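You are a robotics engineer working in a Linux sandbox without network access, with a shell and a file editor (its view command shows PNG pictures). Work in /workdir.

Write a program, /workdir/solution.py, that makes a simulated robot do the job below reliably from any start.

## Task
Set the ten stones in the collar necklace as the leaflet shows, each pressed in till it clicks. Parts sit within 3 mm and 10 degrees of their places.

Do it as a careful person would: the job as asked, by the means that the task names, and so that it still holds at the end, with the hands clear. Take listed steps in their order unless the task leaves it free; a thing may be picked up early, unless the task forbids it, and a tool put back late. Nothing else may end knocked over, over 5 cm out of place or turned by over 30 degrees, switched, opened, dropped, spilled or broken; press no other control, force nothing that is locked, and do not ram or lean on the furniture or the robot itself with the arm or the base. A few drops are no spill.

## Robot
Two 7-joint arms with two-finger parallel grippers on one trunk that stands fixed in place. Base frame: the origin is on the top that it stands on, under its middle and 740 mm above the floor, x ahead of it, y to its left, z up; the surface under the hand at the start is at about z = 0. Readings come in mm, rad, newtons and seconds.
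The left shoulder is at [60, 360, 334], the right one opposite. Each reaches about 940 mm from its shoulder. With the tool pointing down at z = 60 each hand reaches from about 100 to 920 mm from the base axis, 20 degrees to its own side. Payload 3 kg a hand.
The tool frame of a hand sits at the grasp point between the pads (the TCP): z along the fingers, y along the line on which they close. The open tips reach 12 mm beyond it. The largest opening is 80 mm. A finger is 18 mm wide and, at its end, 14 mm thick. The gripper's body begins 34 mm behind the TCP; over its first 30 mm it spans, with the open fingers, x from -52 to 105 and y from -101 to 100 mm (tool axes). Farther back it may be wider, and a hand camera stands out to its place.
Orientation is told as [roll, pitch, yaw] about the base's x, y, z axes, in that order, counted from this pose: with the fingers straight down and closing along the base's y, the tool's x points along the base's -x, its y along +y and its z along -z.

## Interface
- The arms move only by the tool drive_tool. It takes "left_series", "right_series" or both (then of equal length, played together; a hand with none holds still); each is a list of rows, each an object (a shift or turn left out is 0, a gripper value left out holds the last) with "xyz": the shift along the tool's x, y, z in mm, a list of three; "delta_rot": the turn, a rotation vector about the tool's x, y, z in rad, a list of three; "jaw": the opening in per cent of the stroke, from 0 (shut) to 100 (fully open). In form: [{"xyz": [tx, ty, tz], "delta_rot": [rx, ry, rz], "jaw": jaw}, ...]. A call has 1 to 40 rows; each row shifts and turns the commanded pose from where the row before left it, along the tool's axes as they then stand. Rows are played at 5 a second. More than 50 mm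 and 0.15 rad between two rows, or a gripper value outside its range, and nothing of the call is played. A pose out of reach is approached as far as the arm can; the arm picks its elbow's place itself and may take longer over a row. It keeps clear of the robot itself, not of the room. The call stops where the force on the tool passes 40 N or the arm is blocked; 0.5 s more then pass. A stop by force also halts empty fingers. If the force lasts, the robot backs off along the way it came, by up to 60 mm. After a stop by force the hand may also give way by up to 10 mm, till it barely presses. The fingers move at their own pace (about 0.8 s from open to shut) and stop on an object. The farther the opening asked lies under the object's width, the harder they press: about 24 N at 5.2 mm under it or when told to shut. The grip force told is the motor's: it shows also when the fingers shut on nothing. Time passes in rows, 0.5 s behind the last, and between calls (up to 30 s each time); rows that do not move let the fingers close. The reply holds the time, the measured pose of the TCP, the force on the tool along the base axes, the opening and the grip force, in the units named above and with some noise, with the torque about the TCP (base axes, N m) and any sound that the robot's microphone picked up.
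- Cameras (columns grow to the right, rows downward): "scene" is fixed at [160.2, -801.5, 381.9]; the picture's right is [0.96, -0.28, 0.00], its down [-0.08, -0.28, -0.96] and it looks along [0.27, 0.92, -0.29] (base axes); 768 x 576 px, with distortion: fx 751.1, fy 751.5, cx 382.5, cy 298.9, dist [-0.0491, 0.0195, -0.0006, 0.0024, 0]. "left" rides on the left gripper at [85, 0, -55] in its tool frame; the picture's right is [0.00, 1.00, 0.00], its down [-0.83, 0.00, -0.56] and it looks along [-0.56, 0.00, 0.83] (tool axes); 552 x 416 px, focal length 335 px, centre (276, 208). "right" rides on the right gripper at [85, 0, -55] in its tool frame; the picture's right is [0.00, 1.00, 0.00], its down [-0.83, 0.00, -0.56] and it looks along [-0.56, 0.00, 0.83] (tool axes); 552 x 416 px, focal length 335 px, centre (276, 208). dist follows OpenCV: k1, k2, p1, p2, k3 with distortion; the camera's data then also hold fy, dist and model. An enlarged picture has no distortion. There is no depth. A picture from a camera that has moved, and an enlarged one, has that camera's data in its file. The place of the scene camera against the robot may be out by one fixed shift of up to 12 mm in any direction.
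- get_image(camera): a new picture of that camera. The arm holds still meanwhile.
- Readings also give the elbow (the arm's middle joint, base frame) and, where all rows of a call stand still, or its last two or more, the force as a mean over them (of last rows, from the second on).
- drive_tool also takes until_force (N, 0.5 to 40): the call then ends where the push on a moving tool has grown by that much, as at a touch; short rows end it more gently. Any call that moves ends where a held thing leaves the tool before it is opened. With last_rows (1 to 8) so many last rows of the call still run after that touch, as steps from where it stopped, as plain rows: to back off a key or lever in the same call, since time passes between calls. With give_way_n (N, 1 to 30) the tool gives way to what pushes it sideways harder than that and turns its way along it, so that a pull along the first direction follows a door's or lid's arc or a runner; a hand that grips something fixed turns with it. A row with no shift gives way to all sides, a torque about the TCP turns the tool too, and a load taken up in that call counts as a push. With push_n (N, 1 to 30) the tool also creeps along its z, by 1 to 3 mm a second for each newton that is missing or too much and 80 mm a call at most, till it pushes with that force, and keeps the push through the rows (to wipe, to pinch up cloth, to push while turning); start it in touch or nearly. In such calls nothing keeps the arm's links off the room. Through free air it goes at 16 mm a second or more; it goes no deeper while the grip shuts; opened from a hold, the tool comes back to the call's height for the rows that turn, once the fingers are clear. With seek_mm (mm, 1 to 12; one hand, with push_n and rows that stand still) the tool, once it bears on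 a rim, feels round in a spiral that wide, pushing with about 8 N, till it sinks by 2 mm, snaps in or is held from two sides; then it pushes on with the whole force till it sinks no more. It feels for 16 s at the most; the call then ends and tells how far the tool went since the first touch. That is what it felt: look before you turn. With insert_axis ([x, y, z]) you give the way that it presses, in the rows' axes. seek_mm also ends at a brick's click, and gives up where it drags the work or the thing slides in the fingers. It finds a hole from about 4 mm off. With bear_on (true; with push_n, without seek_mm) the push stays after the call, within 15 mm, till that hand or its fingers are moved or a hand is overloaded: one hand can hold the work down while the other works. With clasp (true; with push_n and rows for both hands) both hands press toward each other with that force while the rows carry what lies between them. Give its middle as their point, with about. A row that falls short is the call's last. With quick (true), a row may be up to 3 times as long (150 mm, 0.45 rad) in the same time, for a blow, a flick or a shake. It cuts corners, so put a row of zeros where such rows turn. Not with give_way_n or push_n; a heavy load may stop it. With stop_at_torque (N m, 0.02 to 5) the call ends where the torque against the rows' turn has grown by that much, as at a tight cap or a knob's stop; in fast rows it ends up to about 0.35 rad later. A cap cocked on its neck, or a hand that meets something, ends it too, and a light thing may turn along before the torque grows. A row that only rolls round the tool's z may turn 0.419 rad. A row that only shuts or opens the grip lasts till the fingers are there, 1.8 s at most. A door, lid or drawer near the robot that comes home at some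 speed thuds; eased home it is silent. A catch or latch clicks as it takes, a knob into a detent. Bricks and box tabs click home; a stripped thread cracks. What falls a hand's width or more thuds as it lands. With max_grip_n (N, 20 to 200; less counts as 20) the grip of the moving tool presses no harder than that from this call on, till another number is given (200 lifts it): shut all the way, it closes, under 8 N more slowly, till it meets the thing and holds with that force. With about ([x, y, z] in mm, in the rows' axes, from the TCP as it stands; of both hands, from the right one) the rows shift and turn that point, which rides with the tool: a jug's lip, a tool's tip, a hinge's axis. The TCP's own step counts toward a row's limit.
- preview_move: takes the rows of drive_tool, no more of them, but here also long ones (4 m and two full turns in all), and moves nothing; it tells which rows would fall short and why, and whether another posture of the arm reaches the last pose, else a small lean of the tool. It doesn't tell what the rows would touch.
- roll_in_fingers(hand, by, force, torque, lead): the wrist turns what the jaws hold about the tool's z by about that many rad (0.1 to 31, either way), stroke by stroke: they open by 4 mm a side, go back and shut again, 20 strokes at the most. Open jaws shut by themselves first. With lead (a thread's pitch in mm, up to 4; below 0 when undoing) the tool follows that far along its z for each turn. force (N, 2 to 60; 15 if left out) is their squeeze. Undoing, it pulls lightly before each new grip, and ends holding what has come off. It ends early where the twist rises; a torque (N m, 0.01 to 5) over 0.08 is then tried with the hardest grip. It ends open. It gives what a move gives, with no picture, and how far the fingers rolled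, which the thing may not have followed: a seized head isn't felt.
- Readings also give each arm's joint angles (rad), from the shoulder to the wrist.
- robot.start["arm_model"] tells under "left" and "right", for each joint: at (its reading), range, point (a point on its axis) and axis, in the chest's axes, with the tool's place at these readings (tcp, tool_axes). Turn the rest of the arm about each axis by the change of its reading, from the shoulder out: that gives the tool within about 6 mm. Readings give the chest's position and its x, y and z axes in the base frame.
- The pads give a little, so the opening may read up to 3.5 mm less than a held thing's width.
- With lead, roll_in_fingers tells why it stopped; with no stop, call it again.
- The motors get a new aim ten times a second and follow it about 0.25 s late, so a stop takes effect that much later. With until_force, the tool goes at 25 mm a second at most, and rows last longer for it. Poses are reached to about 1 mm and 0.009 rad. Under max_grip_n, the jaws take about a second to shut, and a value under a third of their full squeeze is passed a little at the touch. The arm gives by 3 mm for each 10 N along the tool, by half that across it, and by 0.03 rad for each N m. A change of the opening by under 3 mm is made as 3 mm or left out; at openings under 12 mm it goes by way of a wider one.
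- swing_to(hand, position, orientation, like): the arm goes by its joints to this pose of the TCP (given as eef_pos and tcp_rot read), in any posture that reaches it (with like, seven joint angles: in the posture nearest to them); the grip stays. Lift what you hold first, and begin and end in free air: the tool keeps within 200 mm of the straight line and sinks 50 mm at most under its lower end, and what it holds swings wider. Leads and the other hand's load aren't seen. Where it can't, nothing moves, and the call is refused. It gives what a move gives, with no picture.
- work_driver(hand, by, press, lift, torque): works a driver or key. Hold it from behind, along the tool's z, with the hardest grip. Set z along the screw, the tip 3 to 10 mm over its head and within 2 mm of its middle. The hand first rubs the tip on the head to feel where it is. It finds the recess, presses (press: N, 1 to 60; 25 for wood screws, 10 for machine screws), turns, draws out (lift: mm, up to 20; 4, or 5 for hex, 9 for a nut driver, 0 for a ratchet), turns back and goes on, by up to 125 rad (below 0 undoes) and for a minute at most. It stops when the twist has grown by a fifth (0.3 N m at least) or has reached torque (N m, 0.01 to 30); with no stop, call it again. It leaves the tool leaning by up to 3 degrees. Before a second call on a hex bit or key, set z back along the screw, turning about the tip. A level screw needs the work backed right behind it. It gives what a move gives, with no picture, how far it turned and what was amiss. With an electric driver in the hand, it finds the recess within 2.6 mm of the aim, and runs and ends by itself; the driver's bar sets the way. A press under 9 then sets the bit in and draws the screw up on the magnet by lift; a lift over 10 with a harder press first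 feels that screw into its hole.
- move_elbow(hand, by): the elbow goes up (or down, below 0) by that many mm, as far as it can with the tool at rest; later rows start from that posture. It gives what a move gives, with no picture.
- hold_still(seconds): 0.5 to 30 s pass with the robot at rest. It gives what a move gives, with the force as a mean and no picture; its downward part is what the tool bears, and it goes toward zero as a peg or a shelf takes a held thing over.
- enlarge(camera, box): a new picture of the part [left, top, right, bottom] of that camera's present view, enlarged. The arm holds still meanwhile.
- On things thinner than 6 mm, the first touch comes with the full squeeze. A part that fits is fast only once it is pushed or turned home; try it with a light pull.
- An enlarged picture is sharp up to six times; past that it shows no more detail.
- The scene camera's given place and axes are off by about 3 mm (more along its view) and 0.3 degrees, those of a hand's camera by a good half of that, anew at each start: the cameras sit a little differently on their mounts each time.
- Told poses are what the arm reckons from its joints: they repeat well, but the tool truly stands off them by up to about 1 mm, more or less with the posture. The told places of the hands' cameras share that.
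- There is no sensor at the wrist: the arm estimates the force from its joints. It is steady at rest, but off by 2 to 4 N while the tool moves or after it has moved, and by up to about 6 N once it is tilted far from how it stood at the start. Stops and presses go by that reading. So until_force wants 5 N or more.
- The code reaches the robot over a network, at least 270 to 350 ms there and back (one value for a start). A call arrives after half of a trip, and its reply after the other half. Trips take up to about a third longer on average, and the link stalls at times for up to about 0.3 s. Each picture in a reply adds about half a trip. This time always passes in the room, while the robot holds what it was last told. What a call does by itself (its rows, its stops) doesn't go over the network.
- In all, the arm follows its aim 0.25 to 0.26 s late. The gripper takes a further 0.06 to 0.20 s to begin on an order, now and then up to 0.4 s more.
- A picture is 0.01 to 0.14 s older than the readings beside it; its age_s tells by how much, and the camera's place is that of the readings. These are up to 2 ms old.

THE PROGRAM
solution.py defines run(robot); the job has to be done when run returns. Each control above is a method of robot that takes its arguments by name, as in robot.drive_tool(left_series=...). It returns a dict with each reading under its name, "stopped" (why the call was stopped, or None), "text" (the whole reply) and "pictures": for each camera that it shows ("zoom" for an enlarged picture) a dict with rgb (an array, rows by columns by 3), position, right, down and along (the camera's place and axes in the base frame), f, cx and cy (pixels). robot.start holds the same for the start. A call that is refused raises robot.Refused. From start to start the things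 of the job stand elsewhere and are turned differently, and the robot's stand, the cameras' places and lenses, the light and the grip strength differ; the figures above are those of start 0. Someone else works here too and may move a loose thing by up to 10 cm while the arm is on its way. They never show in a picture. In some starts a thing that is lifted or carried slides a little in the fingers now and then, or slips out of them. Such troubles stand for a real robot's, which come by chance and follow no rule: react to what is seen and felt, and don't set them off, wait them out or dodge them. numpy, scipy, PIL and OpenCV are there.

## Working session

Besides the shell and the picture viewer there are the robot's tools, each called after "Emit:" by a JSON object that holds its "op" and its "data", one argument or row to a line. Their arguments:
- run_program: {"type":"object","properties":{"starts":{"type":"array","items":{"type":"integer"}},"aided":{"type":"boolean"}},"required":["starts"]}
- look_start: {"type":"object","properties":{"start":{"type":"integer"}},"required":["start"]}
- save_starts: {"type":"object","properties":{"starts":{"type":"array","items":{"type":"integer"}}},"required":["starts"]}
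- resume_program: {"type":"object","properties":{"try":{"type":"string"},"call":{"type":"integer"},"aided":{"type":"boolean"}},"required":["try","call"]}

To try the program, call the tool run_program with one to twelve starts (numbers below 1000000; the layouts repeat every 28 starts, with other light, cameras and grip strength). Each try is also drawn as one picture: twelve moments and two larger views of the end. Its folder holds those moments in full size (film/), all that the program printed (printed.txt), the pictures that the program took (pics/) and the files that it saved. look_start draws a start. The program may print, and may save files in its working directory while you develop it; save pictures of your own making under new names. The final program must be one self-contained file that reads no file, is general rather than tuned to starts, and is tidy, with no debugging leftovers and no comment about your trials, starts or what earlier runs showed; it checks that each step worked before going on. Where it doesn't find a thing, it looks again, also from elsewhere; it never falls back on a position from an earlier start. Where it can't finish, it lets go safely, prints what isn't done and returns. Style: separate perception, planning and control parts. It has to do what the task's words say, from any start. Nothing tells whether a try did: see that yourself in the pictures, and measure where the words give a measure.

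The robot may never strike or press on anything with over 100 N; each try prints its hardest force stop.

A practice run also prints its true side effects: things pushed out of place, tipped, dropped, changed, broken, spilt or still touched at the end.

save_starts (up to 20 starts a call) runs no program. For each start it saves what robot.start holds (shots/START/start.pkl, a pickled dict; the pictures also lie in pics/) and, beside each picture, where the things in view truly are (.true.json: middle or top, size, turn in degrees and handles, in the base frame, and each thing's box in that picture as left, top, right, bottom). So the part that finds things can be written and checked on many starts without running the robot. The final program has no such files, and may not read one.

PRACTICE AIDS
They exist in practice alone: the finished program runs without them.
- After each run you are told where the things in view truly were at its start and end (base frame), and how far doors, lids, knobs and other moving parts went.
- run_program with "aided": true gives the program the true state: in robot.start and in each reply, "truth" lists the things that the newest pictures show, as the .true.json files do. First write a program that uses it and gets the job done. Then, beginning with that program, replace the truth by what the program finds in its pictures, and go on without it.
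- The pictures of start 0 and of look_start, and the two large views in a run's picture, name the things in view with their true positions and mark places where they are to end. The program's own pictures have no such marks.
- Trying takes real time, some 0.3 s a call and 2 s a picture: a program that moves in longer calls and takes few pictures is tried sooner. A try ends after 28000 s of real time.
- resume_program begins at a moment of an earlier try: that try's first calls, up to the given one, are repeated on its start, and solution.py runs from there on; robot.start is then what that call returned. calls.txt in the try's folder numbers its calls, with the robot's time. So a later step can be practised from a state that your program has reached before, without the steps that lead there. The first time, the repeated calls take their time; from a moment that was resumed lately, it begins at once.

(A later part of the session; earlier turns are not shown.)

Emit:
{"op": "resume_program", "data": {
  "try": "047_start846",
  "call": 407
}}

```text
start 846: the program ran to its end; ended at 490 s after 0 calls; force stops 1, the hardest at 40 N; side effects: co stone7 is still touched; picture: runs/052_start846/film.png
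truly, at the start (base frame, mm): oval stone middle [509.0, -198.0, 8.0], turned 106.0 degrees; pear stone middle [202.0, -99.0, 8.0], turned -131.0 degrees; square stone middle [199.0, -29.0, 8.0], turned 65.0 degrees; round stone middle [127.0, -197.0, 8.0], turned -12.0 degrees; round stone middle [224.0, 156.0, 8.0], turned -122.0 degrees; round stone middle [312.0, -190.0, 8.0], turned -76.0 degrees; square stone middle [328.0, -323.0, 8.0], turned 94.0 degrees; round stone middle [370.0, 320.0, 8.0], turned 74.0 degrees; round stone middle [168.0, 19.0, 8.0], turned -141.0 degrees; round stone middle [125.0, 141.0, 8.0], turned 76.0 degrees; leaflet middle [649.0, -25.0, 133.0], turned -92.0 degrees; sealed paste carton middle [690.0, 360.0, 45.0], turned -86.0 degrees; flat bead middle [300.0, -620.0, 5.0], turned 90.0 degrees
truly, at the end (base frame, mm): oval stone middle [307.0, -40.0, 31.0], turned 90.0 degrees; pear stone middle [262.0, -40.0, 31.0], turned -90.0 degrees; square stone middle [315.0, -3.0, 31.0], turned 90.0 degrees; round stone middle [127.0, -197.0, 8.0], turned -12.0 degrees; round stone middle [277.0, -4.0, 31.0], turned -120.0 degrees; square stone middle [315.0, -77.0, 31.0], turned 90.0 degrees; round stone middle [368.0, -124.0, 31.0], turned -90.0 degrees; round stone middle [277.0, -76.0, 31.0], turned 0.0 degrees; leaflet middle [649.0, -25.0, 133.0], turned -92.0 degrees
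t: 489.5
left_eef_pos: [337.2, 25.9, 44.9]
left_tcp_rot: [-0.002, 0.005, 0.262]
left_ft_force: [-4.5, 3.9, 17.8]
left_finger_gap: 15.4
left_finger_force: 30.3
left_joint angles: [0.876, 0.325, 0.002, 2.588, 0.019, 0.229, 1.122]
right_eef_pos: [539.8, -360.1, 420.5]
right_tcp_rot: [0.0, 0.003, 0.0]
right_ft_force: [-0.7, 0.5, 0.4]
right_finger_gap: 22.4
right_finger_force: 0.0
right_joint angles: [0.188, -0.257, -0.169, 2.119, -0.044, 1.279, 0.037]
stops so far: 1, the hardest at 40 N
```

Emit:
{"op": "resume_program", "data": {
  "try": "047_start849",
  "call": 247
}}

```text
start 849: the program ran to its end; ended at 310 s after 0 calls; force stops 0; side effects: none; picture: runs/053_start849/film.png
truly, at the start (base frame, mm): pear stone middle [332.0, 132.0, 8.0], turned -14.0 degrees; square stone middle [412.0, 294.0, 8.0], turned -162.0 degrees; round stone middle [371.0, -244.0, 8.0], turned 179.0 degrees; round stone middle [516.0, 220.0, 8.0], turned -73.0 degrees; square stone middle [305.0, -227.0, 8.0], turned -113.0 degrees; round stone middle [312.0, 173.0, 8.0], turned -96.0 degrees; round stone middle [377.0, -291.0, 8.0], turned 126.0 degrees; round stone middle [455.0, 209.0, 8.0], turned -25.0 degrees; leaflet middle [636.0, -82.0, 133.0], turned -95.0 degrees; sealed paste carton middle [690.0, 360.0, 45.0], turned -86.0 degrees
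truly, at the end (base frame, mm): oval stone middle [307.0, -40.0, 31.0], turned 90.0 degrees; pear stone middle [261.0, -40.0, 31.0], turned -90.0 degrees; round stone middle [371.0, -244.0, 8.0], turned 179.0 degrees; round stone middle [516.0, 220.0, 8.0], turned -73.0 degrees; round stone middle [383.0, -74.0, 29.0], turned -22.0 degrees; square stone middle [305.0, -227.0, 8.0], turned -113.0 degrees; round stone middle [312.0, 173.0, 8.0], turned -96.0 degrees; round stone middle [377.0, -291.0, 8.0], turned 126.0 degrees; leaflet middle [636.0, -82.0, 133.0], turned -95.0 degrees; sealed paste carton middle [690.0, 360.0, 45.0], turned -86.0 degrees
t: 309.4
left_eef_pos: [539.9, 359.9, 419.7]
left_tcp_rot: [0.002, 0.0, 0.0]
left_ft_force: [0.3, -1.4, 1.4]
left_finger_gap: 21.6
left_finger_force: 0.1
left_joint angles: [0.234, -0.26, -0.209, 2.122, -0.058, 1.274, 0.047]
right_eef_pos: [307.6, -72.5, 195.2]
right_tcp_rot: [-0.005, 0.0, -0.002]
right_ft_force: [-1.0, -2.1, 0.0]
right_finger_gap: 79.6
right_finger_force: 0.1
right_joint angles: [0.492, -0.286, 0.396, 2.763, 0.173, 0.656, 0.737]
```

```bash
cd /workdir; cp dev/sol_047.py solution.py; cat src/b_vision.py src/c_stones.py | grep -v '^ *note('
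```

```text
# ======================================================================================
# Perception: pictures and edge fitting
# ======================================================================================

class View:
    """A picture of a hand's camera. The mount corrects the camera's told place; the gap between the
    fingers and the collar's frame tell what they and the pad hide."""

    def __init__(self, picture, mount, gap, collar):
        rgb = np.ascontiguousarray(picture["rgb"])
        self.f, self.centre = picture["f"], np.array([picture["cx"], picture["cy"]])
        self.size = np.array(rgb.shape[1::-1])
        self.log = np.log(cv2.GaussianBlur(rgb.astype(np.float32), (0, 0), 0.7) + 8)
        axes = np.column_stack([picture[name] for name in ("right", "down", "along")])
        self.pose = frame(picture["position"], Rotation.from_matrix(axes).as_matrix()) @ mount
        self.gap, self.collar = gap, collar

    def pixels(self, in_camera):
        return self.centre + self.f * in_camera[..., :2] / np.maximum(in_camera[..., 2:], 1.0)

    def project(self, points):
        return self.pixels(transform(inverse(self.pose), points))

    def on_level(self, pixel, z):
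        """Where the ray through a pixel meets the level z."""
        ray = self.pose[:3, :3] @ np.r_[(pixel - self.centre) / self.f, 1]
        return self.pose[:3, 3] + ray * (z - self.pose[2, 3]) / min(ray[2], -1e-3)

    def scale_at(self, point):
        """Pixels per mm."""
        return self.f / np.linalg.norm(point - self.pose[:3, 3])

    def shows(self, in_camera, border=3):
        """Which points lie in the picture and are not hidden."""
        pixels = self.pixels(in_camera)
        inside = ((pixels > border) & (pixels < self.size - border)).all(-1) & (in_camera[..., 2] > 1)
        return inside & ~self.behind_fingers(in_camera) & ~self.behind_pad(in_camera)

    def behind_fingers(self, in_camera):
        eye = CAMERA_IN_TOOL[:3, 3]
        rays = in_camera @ CAMERA_IN_TOOL[:3, :3].T
        part = (FINGER_WIDTH / 2 - eye[0]) / np.minimum(rays[..., 0], -1e-3)
        front = eye + rays * part[..., None]
        sideways, along = np.abs(front[..., 1]) - self.gap / 2, front[..., 2]
        flare = np.maximum(-along - 3, 0)
        return (part < 1) & (along < FINGER_TIP + 2) & (sideways > -2 - 0.3 * flare) & (sideways < 18 + 1.5 * flare)

    def behind_pad(self, in_camera):
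        if self.collar is None:
            return np.zeros(in_camera.shape[:-1], bool)
        to_collar = inverse(self.collar) @ self.pose
        eye, rays = to_collar[:3, 3], in_camera @ to_collar[:3, :3].T
        crossing = eye + rays * (PAD_TOP - eye[2]) / np.minimum(rays[..., 2:], -1e-3)
        return (eye[2] + rays[..., 2] < PAD_TOP - 2) & on_pad(crossing[..., 0], crossing[..., 1], margin=1.5)

    def sample(self, pixels):
        where = (pixels - 0.5).astype(np.float32)
        return cv2.remap(self.log, where[..., 0], where[..., 1], cv2.INTER_LINEAR, borderMode=cv2.BORDER_REPLICATE)


def edge_samples(starts, ends, spacing):
    """Points along line pieces, clear of the corners, and the line's direction at each."""
    points, directions = [np.zeros((0, 3))], [np.zeros((0, 3))]
    for start, end in zip(starts, ends):
        count = max(int(np.linalg.norm(end - start) / spacing), 1)
        points.append(start + np.outer((np.arange(count) + 1) / (count + 1), end - start))
        directions.append(np.tile(unit(end - start), (count, 1)))
    return np.vstack(points), np.vstack(directions)


def match_edges(view, to_camera, points, directions, window):
    """Look across each model edge, by up to window mm, for the strongest step in the picture.

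    Gives the model points that found one, the pixels found, the normals there (scaled to turn
    pixels into mm) and how many points were in sight.
    """
    in_camera = transform(to_camera, points)
    scale = view.f / np.median(in_camera[:, 2])
    reach = max(window * scale, 1.5) + 1
    seen = view.shows(in_camera, reach + 3)
    if not seen.any():
        return points[:0], np.zeros((0, 2)), np.zeros((0, 2)), 0
    points, pixels = points[seen], view.pixels(in_camera[seen])
    along = unit(view.pixels(transform(to_camera, points + 0.1 * directions[seen])) - pixels)
    across = along[:, ::-1] * [1, -1]
    offsets = np.arange(-np.ceil(reach), np.ceil(reach) + 0.1, 0.5)
    line = pixels[:, None] + offsets[:, None] * across[:, None]
    profile = np.mean([view.sample(line + shift * along[:, None]) for shift in (-2, -1, 0, 1, 2)], 0)
    profile = np.exp(profile / 2)
    steps = np.linalg.norm(profile[:, 4:] - profile[:, :-4], axis=-1)
    best = steps.argmax(1)
    found = (best > 0) & (best < steps.shape[1] - 1) & (steps.max(1) > 0.25)
    rows, best = np.nonzero(found)[0], best[found]
    before, peak, after = (steps[rows, best + k] for k in (-1, 0, 1))
    offset = offsets[best + 2] + 0.25 * (before - after) / (before - 2 * peak + after - 1e-9)
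    return points[rows], pixels[rows] + offset[:, None] * across[rows], across[rows] / scale, len(points)


def fit_edges(views, placement, edges, spread, windows, start=None):
    """Fit a model to the edges in some views.

    placement(change, view) takes the model to that view's camera, edges(eye, window) lists the
    model's edges that show from there, and spread is how far each entry of change may be from 0.
    Gives the change and the share of the edge points that lie on an edge of the pictures.
    """
    spread = np.asarray(spread, float)
    change = np.zeros(len(spread)) if start is None else start
    for window in windows:
        matches = []
        for view in views:
            to_camera = placement(change, view)
            matches.append(match_edges(view, to_camera, *edges(inverse(to_camera)[:3, 3], window), window))

        def misses(trial):
            return np.concatenate([
                ((view.pixels(transform(placement(trial, view), points)) - pixels) * normals).sum(1)
                for view, (points, pixels, normals, _) in zip(views, matches)])

        noise = max(window / 4, 0.1)
        for _ in range(4):
            miss = misses(change)
            slopes = np.column_stack([(misses(change + step) - miss) / 1e-3 for step in np.diag(spread * 1e-3)])
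            weights = 0.25 / (noise ** 2 + miss ** 2)
            normal = slopes.T @ (slopes * weights[:, None]) + np.eye(len(spread))
            change = change - spread * np.linalg.solve(normal, slopes.T @ (weights * miss) + change / spread)
    in_sight = sum(match[3] for match in matches)
    return change, (np.abs(misses(change)) < 2 * noise).sum() / max(in_sight, 20)


# ======================================================================================
# Perception: the collar and the leaflet
# ======================================================================================

MAP_STEP = 2.0
MAP_X, MAP_Y = np.arange(0, 800, MAP_STEP), np.arange(-600, 600, MAP_STEP)


def from_above(view, z):
    """The view laid on the level z (rows along x, columns along y), and which cells it shows."""
    cells = np.stack(np.broadcast_arrays(MAP_X[:, None], MAP_Y, z), -1)
    in_camera = transform(inverse(view.pose), cells)
    return view.sample(view.pixels(in_camera)), view.shows(in_camera)


def best_placement(respond, yaws):
    """The place and yaw where respond(yaw), a map of scores, is highest; and that score."""
    best = None
    for yaw in yaws:
        _, score, _, (column, row) = cv2.minMaxLoc(respond(yaw))
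        if best is None or score > best[1]:
            best = flat_frame(MAP_X[row], MAP_Y[column], 0, yaw), score
    return best


def stencil(yaw, radius):
    """Coordinates of a square of map cells, in a frame at its middle that is turned by yaw."""
    steps = np.arange(-radius, radius + 1, MAP_STEP)
    x, y = np.meshgrid(steps, steps, indexing="ij")
    return x * np.cos(yaw) + y * np.sin(yaw), y * np.cos(yaw) - x * np.sin(yaw)


def on_plate(x, y):
    """Whether points of the collar's frame lie over its gold plate."""
    radius = np.hypot(x, y)
    lobe = (radius < 132) & (x < 0) & (np.abs(y) < 52 + 0.45 * (x + 86))
    covered = (radius > NECK_RADIUS) & (((radius < PLATE_RADIUS) & (x < -8)) | (lobe & (radius > 90)))
    for bezel in BEZELS:
        covered = covered | (np.hypot(x - bezel.x, y - bezel.y) < 12)
    return covered


def on_pad(x, y, margin=0.0):
    (x0, y0), (x1, y1) = PAD[0] - margin, PAD[2] + margin
    return (x > x0) & (x < x1) & (y > y0) & (y < y1)


def match_collar(view):
    """The collar's rough frame, from its bright shape on the dark pad, and how well that stands out."""
    colours, shown = from_above(view, PLATE_TOP)
    warmth = np.where(shown, colours[..., 0] - 0.5 * colours[..., 2], 0).astype(np.float32)
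    warmth[~shown] = np.median(warmth[shown])

    def respond(yaw):
        x, y = stencil(yaw, 200)
        gold = on_plate(x, y)
        dark = on_pad(x, y) & ~gold
        return cv2.filter2D(warmth, -1, (gold / gold.sum() - dark / dark.sum()).astype(np.float32))

    pose, _ = best_placement(respond, np.radians(np.arange(-180, 180, 6)))
    return best_placement(respond, yaw_of(pose) + np.radians(np.arange(-5, 6)))


def find_collar(views):
    """The collar's rough frame, from the view that shows it best; None if none does."""
    pose, contrast = max((match_collar(view) for view in views), key=lambda match: match[1])
    return pose if contrast > 0.5 else None


def find_leaflet(views):
    """The frame of the middle of the leaflet's bottom edge, x pointing behind it; or None."""
    rises, counts = 0.0, 0.0
    for view in views:
        colours, shown = from_above(view, 0.0)
        near, far = colours[:-4], colours[4:]
        paper = far[..., 0] - far[..., 2] < 0.45
        rise = np.clip(far[..., 2] - near[..., 2], -0.3, 0.9) * paper * (near[..., 0] - near[..., 2] > 0.35)
        shown = shown[:-4] & shown[4:]
        rises = rises + np.pad(rise * shown, ((2, 2), (0, 0)))
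        counts = counts + np.pad(shown, ((2, 2), (0, 0)))
    rises = (rises / np.maximum(counts, 1)).astype(np.float32)

    def respond(yaw):
        x, y = stencil(yaw, LEAFLET_WIDTH / 2)
        edge = np.maximum(1 - np.abs(x) / 4, 0) * (np.abs(y) < LEAFLET_WIDTH / 2)
        return cv2.filter2D(rises, -1, (edge / edge.sum()).astype(np.float32))

    pose, score = best_placement(respond, np.radians(np.arange(-40, 40.5, 1)))
    return pose if score > 0.35 else None


class CollarEdges:
    """The edges of the collar in its own frame: for a wide search those against the dark pad, for a
    narrow one those of the plate and of the given (empty) bezels."""

    def __init__(self, bezels):
        def ring(polygon, z, spacing=1.6, beyond=0.0):
            corners = at_height(polygon, z)
            points, directions = edge_samples(corners, np.roll(corners, -1, 0), spacing)
            wanted = np.hypot(*points[:, :2].T) > beyond
            return points[wanted], directions[wanted]

        def arc(radius, degrees, sense):
            out = heading(np.radians(degrees))
            return at_height(radius * out, PLATE_TOP), at_height(sense * out[:, ::-1] * [-1, 1], 0)

        # Each part shows while the eye lies outside of it by so much, from and to, for each mm of height.
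        self.pad = [(*ring(PAD, PAD_TOP, 8), -np.inf, 0.0)]
        arcs = [(*arc(NECK_RADIUS, np.arange(100, 261, 2), -1), -np.inf, 0.3),
                (*arc(PLATE_RADIUS, np.r_[117:147:1.5, 214:244:1.5], 1), -np.inf, 0.3)]
        self.outline, self.detail = list(arcs), list(arcs)
        for bezel in bezels:
            radius, outside = np.hypot(bezel.x, bezel.y), bezel.outline(BEZEL_OUTSIDE)
            if radius > PLATE_RADIUS:
                self.outline += [(*ring(outside, BEZEL_RIM, 1.2, radius), -np.inf, 0.0),
                                 (*ring(outside, PAD_TOP + 1, 1.2, radius), 0.0, 0.3)]
            for margin, z, least, most in [(BEZEL_OUTSIDE, BEZEL_RIM, 0.2, np.inf),
                                           (BEZEL_MOUTH, BEZEL_RIM, -np.inf, 0.5),
                                           (BEZEL_WALL, BEZEL_RIM - CHAMFER_DEPTH, -np.inf, 0.4),
                                           (BEZEL_WALL, BEZEL_FLOOR, -np.inf, -0.3)]:
                self.detail.append((*ring(bezel.outline(margin), z), least, most))

    def __call__(self, eye, window):
        parts = self.outline + self.pad if window > 4 else self.outline if window > 0.8 else self.detail
        shown = []
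        for points, directions, least, most in parts:
            to_eye = eye - points
            outside = (to_eye[:, 0] * directions[:, 1] - to_eye[:, 1] * directions[:, 0]) / to_eye[:, 2]
            shown.append(np.hstack([points, directions])[(outside > least) & (outside < most)])
        return np.hsplit(np.vstack(shown), 2)


def fit_collar_and_mount(wide_views, close_views, rough):
    """The collar's frame and the camera's mount, from views of one hand turned different ways; or None."""
    def parts(change):
        return nudged(rough, np.r_[change[:2], 0, 0, 0, change[2]]), frame(change[3:6], change[6:])

    def placement(change, view):
        collar, mount = parts(change)
        return inverse(view.pose @ mount) @ collar

    edges, spread = CollarEdges(BEZELS), [8, 8, 0.05] + [2.5] * 3 + [0.004] * 3
    change, _ = fit_edges(wide_views, placement, edges, spread, (9, 6, 4, 3, 2))
    change, share = fit_edges(close_views, placement, edges, spread, (2, 1.2, 0.6, 0.5, 0.4), change)
    return parts(change) if share > 0.55 else None


def refit_collar(view, collar, bezels, about):
    """The collar's frame as one close view shows it, given a frame that is nearly right."""
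    def moved(change):
        return nudged(frame(about), change) @ frame(-about) @ collar

    change, share = fit_edges([view], lambda change, view: inverse(view.pose) @ moved(change),
                              CollarEdges(bezels), [0.5] * 3 + [0.002] * 3, (0.8, 0.6, 0.5))
    return moved(change) if share > 0.3 else collar


# ======================================================================================
# Perception: the stones
# ======================================================================================

SUPPORT_DIRECTIONS = heading(np.arange(48) * np.pi / 24)
FINE_WINDOWS = (1.2, 0.8, 0.5, 0.3, 0.25)
STANDING_SPREAD = (1.5, 1.5, 0.1, 0.005, 0.005, 0.15)


@lru_cache(maxsize=8)
def colour_mask(view, colour):
    """Which pixels have a stone's colour, judged by the ratios of red and blue to green."""
    red, blue = view.log[..., 0] - view.log[..., 1], view.log[..., 2] - view.log[..., 1]
    mask = {"green": lambda: (red < -0.22) & (blue < 0.1),
            "blue": lambda: (blue > 0.27) & (red < 0.45 * blue),
            "purple": lambda: (blue > 0.2) & (red > 0.15) & (blue > 0.65 * red),
            "pink": lambda: (red + blue > 0.36) & (red > 0.2) & (red < 1.15) & (blue > -0.08) & (blue < 0.8 * red),
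            "red": lambda: (red > 0.5) & (red + blue > 0.45) & (blue < 0.3 * red),
            "yellow": lambda: (blue < -0.95) & (red < 0.45),
            "gold": lambda: (blue < -0.62) & (red < 0.6) & (red > 0)}[colour]()
    return cv2.morphologyEx(mask.astype(np.uint8), cv2.MORPH_OPEN, np.ones((3, 3), np.uint8))


@dataclass
class Patch:
    """A patch of colour: its place on some level, and the corners of its outline in the picture."""
    place: np.ndarray
    corners: np.ndarray


def colour_patches(view, colour, z, strict=False):
    """The stone-sized patches of a colour, with their places on the level z.

    From close by, a strip of a gem will do. Gold in the shade passes for yellow, unless the search is strict.
    """
    mask = colour_mask(view, colour)
    patches = []
    for contour in cv2.findContours(mask, cv2.RETR_EXTERNAL, cv2.CHAIN_APPROX_NONE)[0]:
        hull = cv2.convexHull(contour)
        pixel, radius = cv2.minEnclosingCircle(hull)
        place = view.on_level(np.add(pixel, 0.5), z)
        scale = view.scale_at(place)
        least_area = 18 if scale > 3 and colour not in ("yellow", "gold") else 35
        if not (4 < (radius + 0.5) / scale < 21 and cv2.contourArea(hull) / scale ** 2 > least_area):
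            continue
        inside = cv2.drawContours(np.zeros_like(mask), [contour if colour == "red" else hull], 0, 1, -1)
        red, green, blue = view.log[inside > 0].T
        if colour in ("red", "pink") and (np.percentile(red - green, 75) > 1.0) != (colour == "red"):
            continue
        if colour == "yellow" and strict and np.percentile(blue - green, 10) > -1.65:
            continue
        patches.append(Patch(place, hull[:, 0] + 0.5))
    return patches


def nearest_patch(view, colour, place, within):
    patches = [patch for patch in colour_patches(view, colour, place[2]) if distance(patch.place, place) < within]
    return min(patches, key=lambda patch: distance(patch.place, place), default=None)


def sightings(view, colour, level_at):
    """The things in a view that look like a stone of that colour, each as a list of the places where
    it may stand: along one ray there can be one on the pad and one beyond its edge."""
    for patch in colour_patches(view, colour, PAD_TOP + STONE_GIRDLE, strict=True):
        high, low = patch.place, view.on_level(view.project(patch.place), STONE_GIRDLE)
        places = [np.r_[high[:2], level_at(high)]] if level_at(high) > 0 else []
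        yield places + [np.r_[low[:2], 0]] if level_at(low) == 0 or not places else places


class Outline:
    """A coloured patch in a view, kept as how far it reaches in each direction."""

    def __init__(self, view, corners):
        self.view = view
        self.reaches = (corners @ SUPPORT_DIRECTIONS.T).max(0) + 0.5
        self.centre = 2 * (self.reaches[:, None] * SUPPORT_DIRECTIONS).mean(0)

    def misses(self, hull, pose):
        """By how many mm a shape would reach beyond the patch, in each direction where that would show."""
        view = self.view
        to_camera = inverse(view.pose) @ pose
        lit = hull.equations @ np.r_[inverse(to_camera)[:3, 3], 1]
        lit[hull.equations[:, 2] < -0.99] = -np.inf
        corners = transform(to_camera, hull.points[np.unique(hull.simplices[lit >= min(lit.max(), 0)])])
        reaches = view.pixels(corners) @ SUPPORT_DIRECTIONS.T
        misses = (reaches.max(0) - self.reaches) / view.scale_at(pose[:3, 3])
        return np.where(view.shows(corners)[reaches.argmax(0)], misses, np.minimum(misses, 0))


def coloured_parts(colour):
    """What a stone's patch can show: its gem; of a yellow one also the gem with its foot."""
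    return [CUTS[colour].gem] + [CUTS[colour].body] * (colour == "yellow")


def fit_outlines(outlines, hull, guess, spread):
    """Fit the coloured part of a stone to outlines. Gives its frame and the mean miss in mm."""
    spread = np.asarray(spread, float)

    def misses(change):
        pose = nudged(guess, change * spread)
        return np.concatenate([outline.misses(hull, pose) for outline in outlines])

    def residuals(change):
        miss = misses(change) / 0.3
        return np.r_[miss / (1 + miss ** 2) ** 0.25, change]

    change = least_squares(residuals, np.zeros(6), method="lm", max_nfev=150).x
    return nudged(guess, change * spread), np.abs(misses(change)).mean()


def spun(pose, cut):
    """A stone's frame turned about its own axis to some yaws that look different."""
    count = max(8 // cut.symmetry, 2)
    return [pose @ frame(cut.middle, (0, 0, yaw)) @ frame(-cut.middle)
            for yaw in np.arange(count) * 2 * np.pi / cut.symmetry / count]


class StoneEdges:
    """The edges of a stone above some height that show from an eye: its outline and its rings."""

    def __init__(self, cut, above):
        self.cut, self.above = cut, above

    def __call__(self, eye, window):
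        cut, body = self.cut, self.cut.body
        facing = body.equations @ np.r_[eye, 1] > 0
        faces, corners = np.nonzero(facing[:, None] & ~facing[body.neighbors])
        pieces = [body.points[np.array([body.simplices[faces, (corners + k) % 3] for k in (1, 2)])]]
        front = (side_normals(cut.outline) * unit(eye[:2] - cut.outline)).sum(1) > 0.3
        for ring in [cut.seam, cut.girdle] + [cut.foot] * int(eye[2] < 0):
            pieces.append(np.stack([ring, np.roll(ring, -1, 0)])[:, front])
        if window < 0.5 and eye[2] > STONE_TOP:
            pieces.append(np.stack([cut.table, np.roll(cut.table, -1, 0)]))
        points, directions = edge_samples(*np.concatenate(pieces, 1), 0.8)
        return points[points[:, 2] > self.above], directions[points[:, 2] > self.above]


def colour_share(views, colour, pose):
    """How much of a stone's gem has its colour where it faces the cameras; a half if none of it does."""
    gem = CUTS[colour].gem
    first, second, third = gem.points[gem.simplices.T]
    areas = np.linalg.norm(np.cross(second - first, third - first), axis=1) / 2 * (gem.equations[:, 2] > -0.99)
    coloured, in_sight = 5.0, 10.0
    for view in views:
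        to_camera = inverse(view.pose) @ pose
        middles = transform(to_camera, (first + second + third) / 3)
        facing = np.maximum(gem.equations[:, :3] @ unit(inverse(to_camera)[:3, 3]) - 0.3, 0)
        seen_areas = areas * facing * view.shows(middles)
        columns, rows = np.clip(view.pixels(middles), 0, view.size - 1).astype(int).T
        coloured += seen_areas @ colour_mask(view, colour)[rows, columns]
        in_sight += seen_areas.sum()
    return coloured / in_sight


def fit_stone(views, colour, guess, spread, above=0.0, windows=FINE_WINDOWS):
    """Refine a stone's frame on its edges.

    Gives the frame, and as its score the share of the edges that were found; less if the gem lacks its colour.
    """
    change, share = fit_edges(views, lambda change, view: inverse(view.pose) @ nudged(guess, change),
                              StoneEdges(CUTS[colour], above), spread, windows)
    pose = nudged(guess, change)
    return pose, share * min(colour_share(views, colour, pose) / 0.4, 1)


def best_of(fits):
    return max(fits, key=lambda fit: fit[1])


def standing_fits(view, colour, place):
    """Frames that an upright stone near a place may have, on its level, and how well each of them fits."""
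    cut = CUTS[colour]
    patch = nearest_patch(view, colour, place + [0, 0, STONE_GIRDLE], 22)
    if patch is None:
        return
    outlines, upright = [Outline(view, patch.corners)], frame(np.r_[patch.place[:2] - cut.middle[:2], place[2]])
    for hull in coloured_parts(colour):
        rough, miss = min((fit_outlines(outlines, hull, guess, [10, 10, 0.3, 0.005, 0.005, 2])
                           for guess in spun(upright, cut)), key=lambda fit: fit[1])
        for wide_windows in (), (2.7, 2):
            pose, score = fit_stone([view], colour, rough, STANDING_SPREAD, windows=wide_windows + FINE_WINDOWS)
            in_sight = view.shows(transform(inverse(view.pose) @ pose, cut.gem.points[len(cut.seam):])).mean()
            if in_sight > 0.7 and (score > 0.55 and miss < 1.2 or score > 0.4 and miss < 0.25):
                yield flat_frame(*pose[:2, 3], place[2], yaw_of(pose)), score
                break


def measure_standing(view, colour, places):
    """The stone of that colour that stands upright at about one of some places; or None."""
    fits = [fit for place in places for fit in standing_fits(view, colour, place)]
    return Stone(colour, best_of(fits)[0]) if fits else None


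def meeting_point(outlines, near):
    """The point that the middles of patches in several views show, drawn a little toward a guess."""
    normal, target = 0.01 * np.eye(3), 0.01 * near
    for outline in outlines:
        eye = outline.view.pose[:3, 3]
        ray = unit(outline.view.on_level(outline.centre, 0) - eye)
        across = np.eye(3) - np.outer(ray, ray)
        normal, target = normal + across, target + across @ eye
    return np.linalg.solve(normal, target)


def lying_guesses(cut, centre):
    """Frames of a stone that is tilted and turned in all sorts of ways, with its gem's middle at a point.

    On its head it shows only the near side of its gem, which then seems to lie lower than it does.
    """
    guesses = []
    for tilt, count, lift in [(0, 1, 0), (0.5, 6, 0), (1.0, 10, 0), (np.pi / 2, 16, 0), (2.3, 6, 0),
                              (np.pi, 1, 0), (np.pi, 1, 4), (np.pi, 1, 8)]:
        for axis in heading(np.arange(count) * 2 * np.pi / count):
            tilted = frame(centre + [0, 0, lift], np.r_[tilt * axis, 0])
            guesses += spun(tilted @ frame(-np.r_[cut.middle[:2], 10.0]), cut)
    return guesses


def look_alikes(cut, pose):
    """Frames that a stone's frame is easily mixed up with: turned over, or shifted along its axis."""
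    return [pose @ frame(cut.middle + [0, 0, shift], (turn, 0, 0)) @ frame(-cut.middle)
            for turn in (0, np.pi) for shift in (-5.3, -2.6, 0, 2.6, 5.3)]


def measure_fallen(views, colour, place):
    """The frame of a stone that lies in any way near a place, from several close views; or None."""
    cut = CUTS[colour]
    patches = [(view, nearest_patch(view, colour, place, 20)) for view in views]
    outlines = [Outline(view, patch.corners) for view, patch in patches if patch is not None]
    if not outlines:
        return None

    def shape_miss(pose):
        misses = np.array([outline.misses(cut.gem, pose) for outline in outlines])
        shifts = misses @ SUPPORT_DIRECTIONS * 2 / len(SUPPORT_DIRECTIONS)
        return np.abs(misses - shifts @ SUPPORT_DIRECTIONS.T).mean()

    def best_fit(guesses, wide_windows):
        windows = wide_windows + (2, 1.4, 1, 0.7, 0.5, 0.4)
        return best_of(fit_stone(views, colour, guess, [2, 2, 2, 0.2, 0.2, 0.2], windows=windows) for guess in guesses)

    guesses = sorted(lying_guesses(cut, meeting_point(outlines, place)), key=shape_miss)
    likeliest = [fit_outlines(outlines, hull, guess, [3, 3, 3, 0.15, 0.15, 0.15])[0]
                 for guess, hull in product(guesses[:16], coloured_parts(colour))]
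    pose, score = best_fit(likeliest + [guess for guess in guesses if tilt_of(guess) > 3], ())
    if score < 0.55:
        pose, score = best_fit([pose] + guesses, (4.5, 3.5, 2.7))
    pose, score = best_of([(pose, score), best_fit(look_alikes(cut, pose), ())])
    return pose if score > 0.45 else None


def measure_again(view, stone):
    """A known stone as a close view shows it, with about the same bearing; or None if it is gone."""
    if not stone.stands:
        pose, score = fit_stone([view], stone.colour, stone.pose, [1.5, 1.5, 0.2, 0.03, 0.03, 0.05])
        return replace(stone, pose=pose) if score > 0.3 else None
    level = stone.pose[2, 3]
    fits = [fit_stone([view], stone.colour, stone.pose, STANDING_SPREAD, windows=(2,) + FINE_WINDOWS),
            *standing_fits(view, stone.colour, np.r_[stone.middle[:2], level])]
    pose, score = best_of(fits)
    turn = wrapped(yaw_of(pose) - stone.bearing, 2 * np.pi / stone.cut.symmetry)
    return replace(stone, pose=flat_frame(*pose[:2, 3], level, stone.bearing + turn)) if score > 0.4 else None


def measure_held(view, colour, expected, resting):
    """The frame of the stone between the fingers; or None if it does not show clearly.

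    One picture tells little of the distance, so the expected height counts for more as long as the
    stone rests on the bench or has not moved in the picture.
    """
    cut, spread = CUTS[colour], [1.5, 1.5, 1.5, 0.05, 0.05, 0.15]
    middle = transform(expected, cut.middle)
    pose, score = fit_stone([view], colour, expected, spread)
    if score < 0.75:
        patch = nearest_patch(view, colour, middle, 20)
        guesses = [expected @ frame(step) for step in 2.5 * np.vstack([np.eye(3), -np.eye(3)])]
        if patch is not None:
            guesses += [fit_outlines([Outline(view, patch.corners)], hull, guess, [3, 3, 1.5, 0.15, 0.15, 0.3])[0]
                        for guess, hull in product(spun(expected, cut), coloured_parts(colour))]
        pose, score = best_of([(pose, score)] + [fit_stone([view], colour, guess, spread) for guess in guesses])
    shift, ray = transform(pose, cut.middle) - middle, unit(middle - view.pose[:3, 3])
    if resting or np.linalg.norm(np.cross(shift, ray)) < 0.7:
        pose = frame(-0.65 * shift[2] * ray / min(ray[2], -0.3)) @ pose
    return pose if score > 0.5 else None


def is_seated(view, bezel, collar):
    """Whether a close view shows the right stone sitting level in a bezel."""
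    seat = collar @ bezel.seat
    pose, score = fit_stone([view], bezel.colour, seat, [0.7, 0.7, 0.7, 0.03, 0.03, 0.1], above=STONE_SEAM - 0.1)
    shift, lean = (pose - seat)[:3, 3], turn_between(seat, pose)[:2]
    return score > 0.5 and np.linalg.norm(shift) < 2.5 and np.linalg.norm(lean) < 0.1
```

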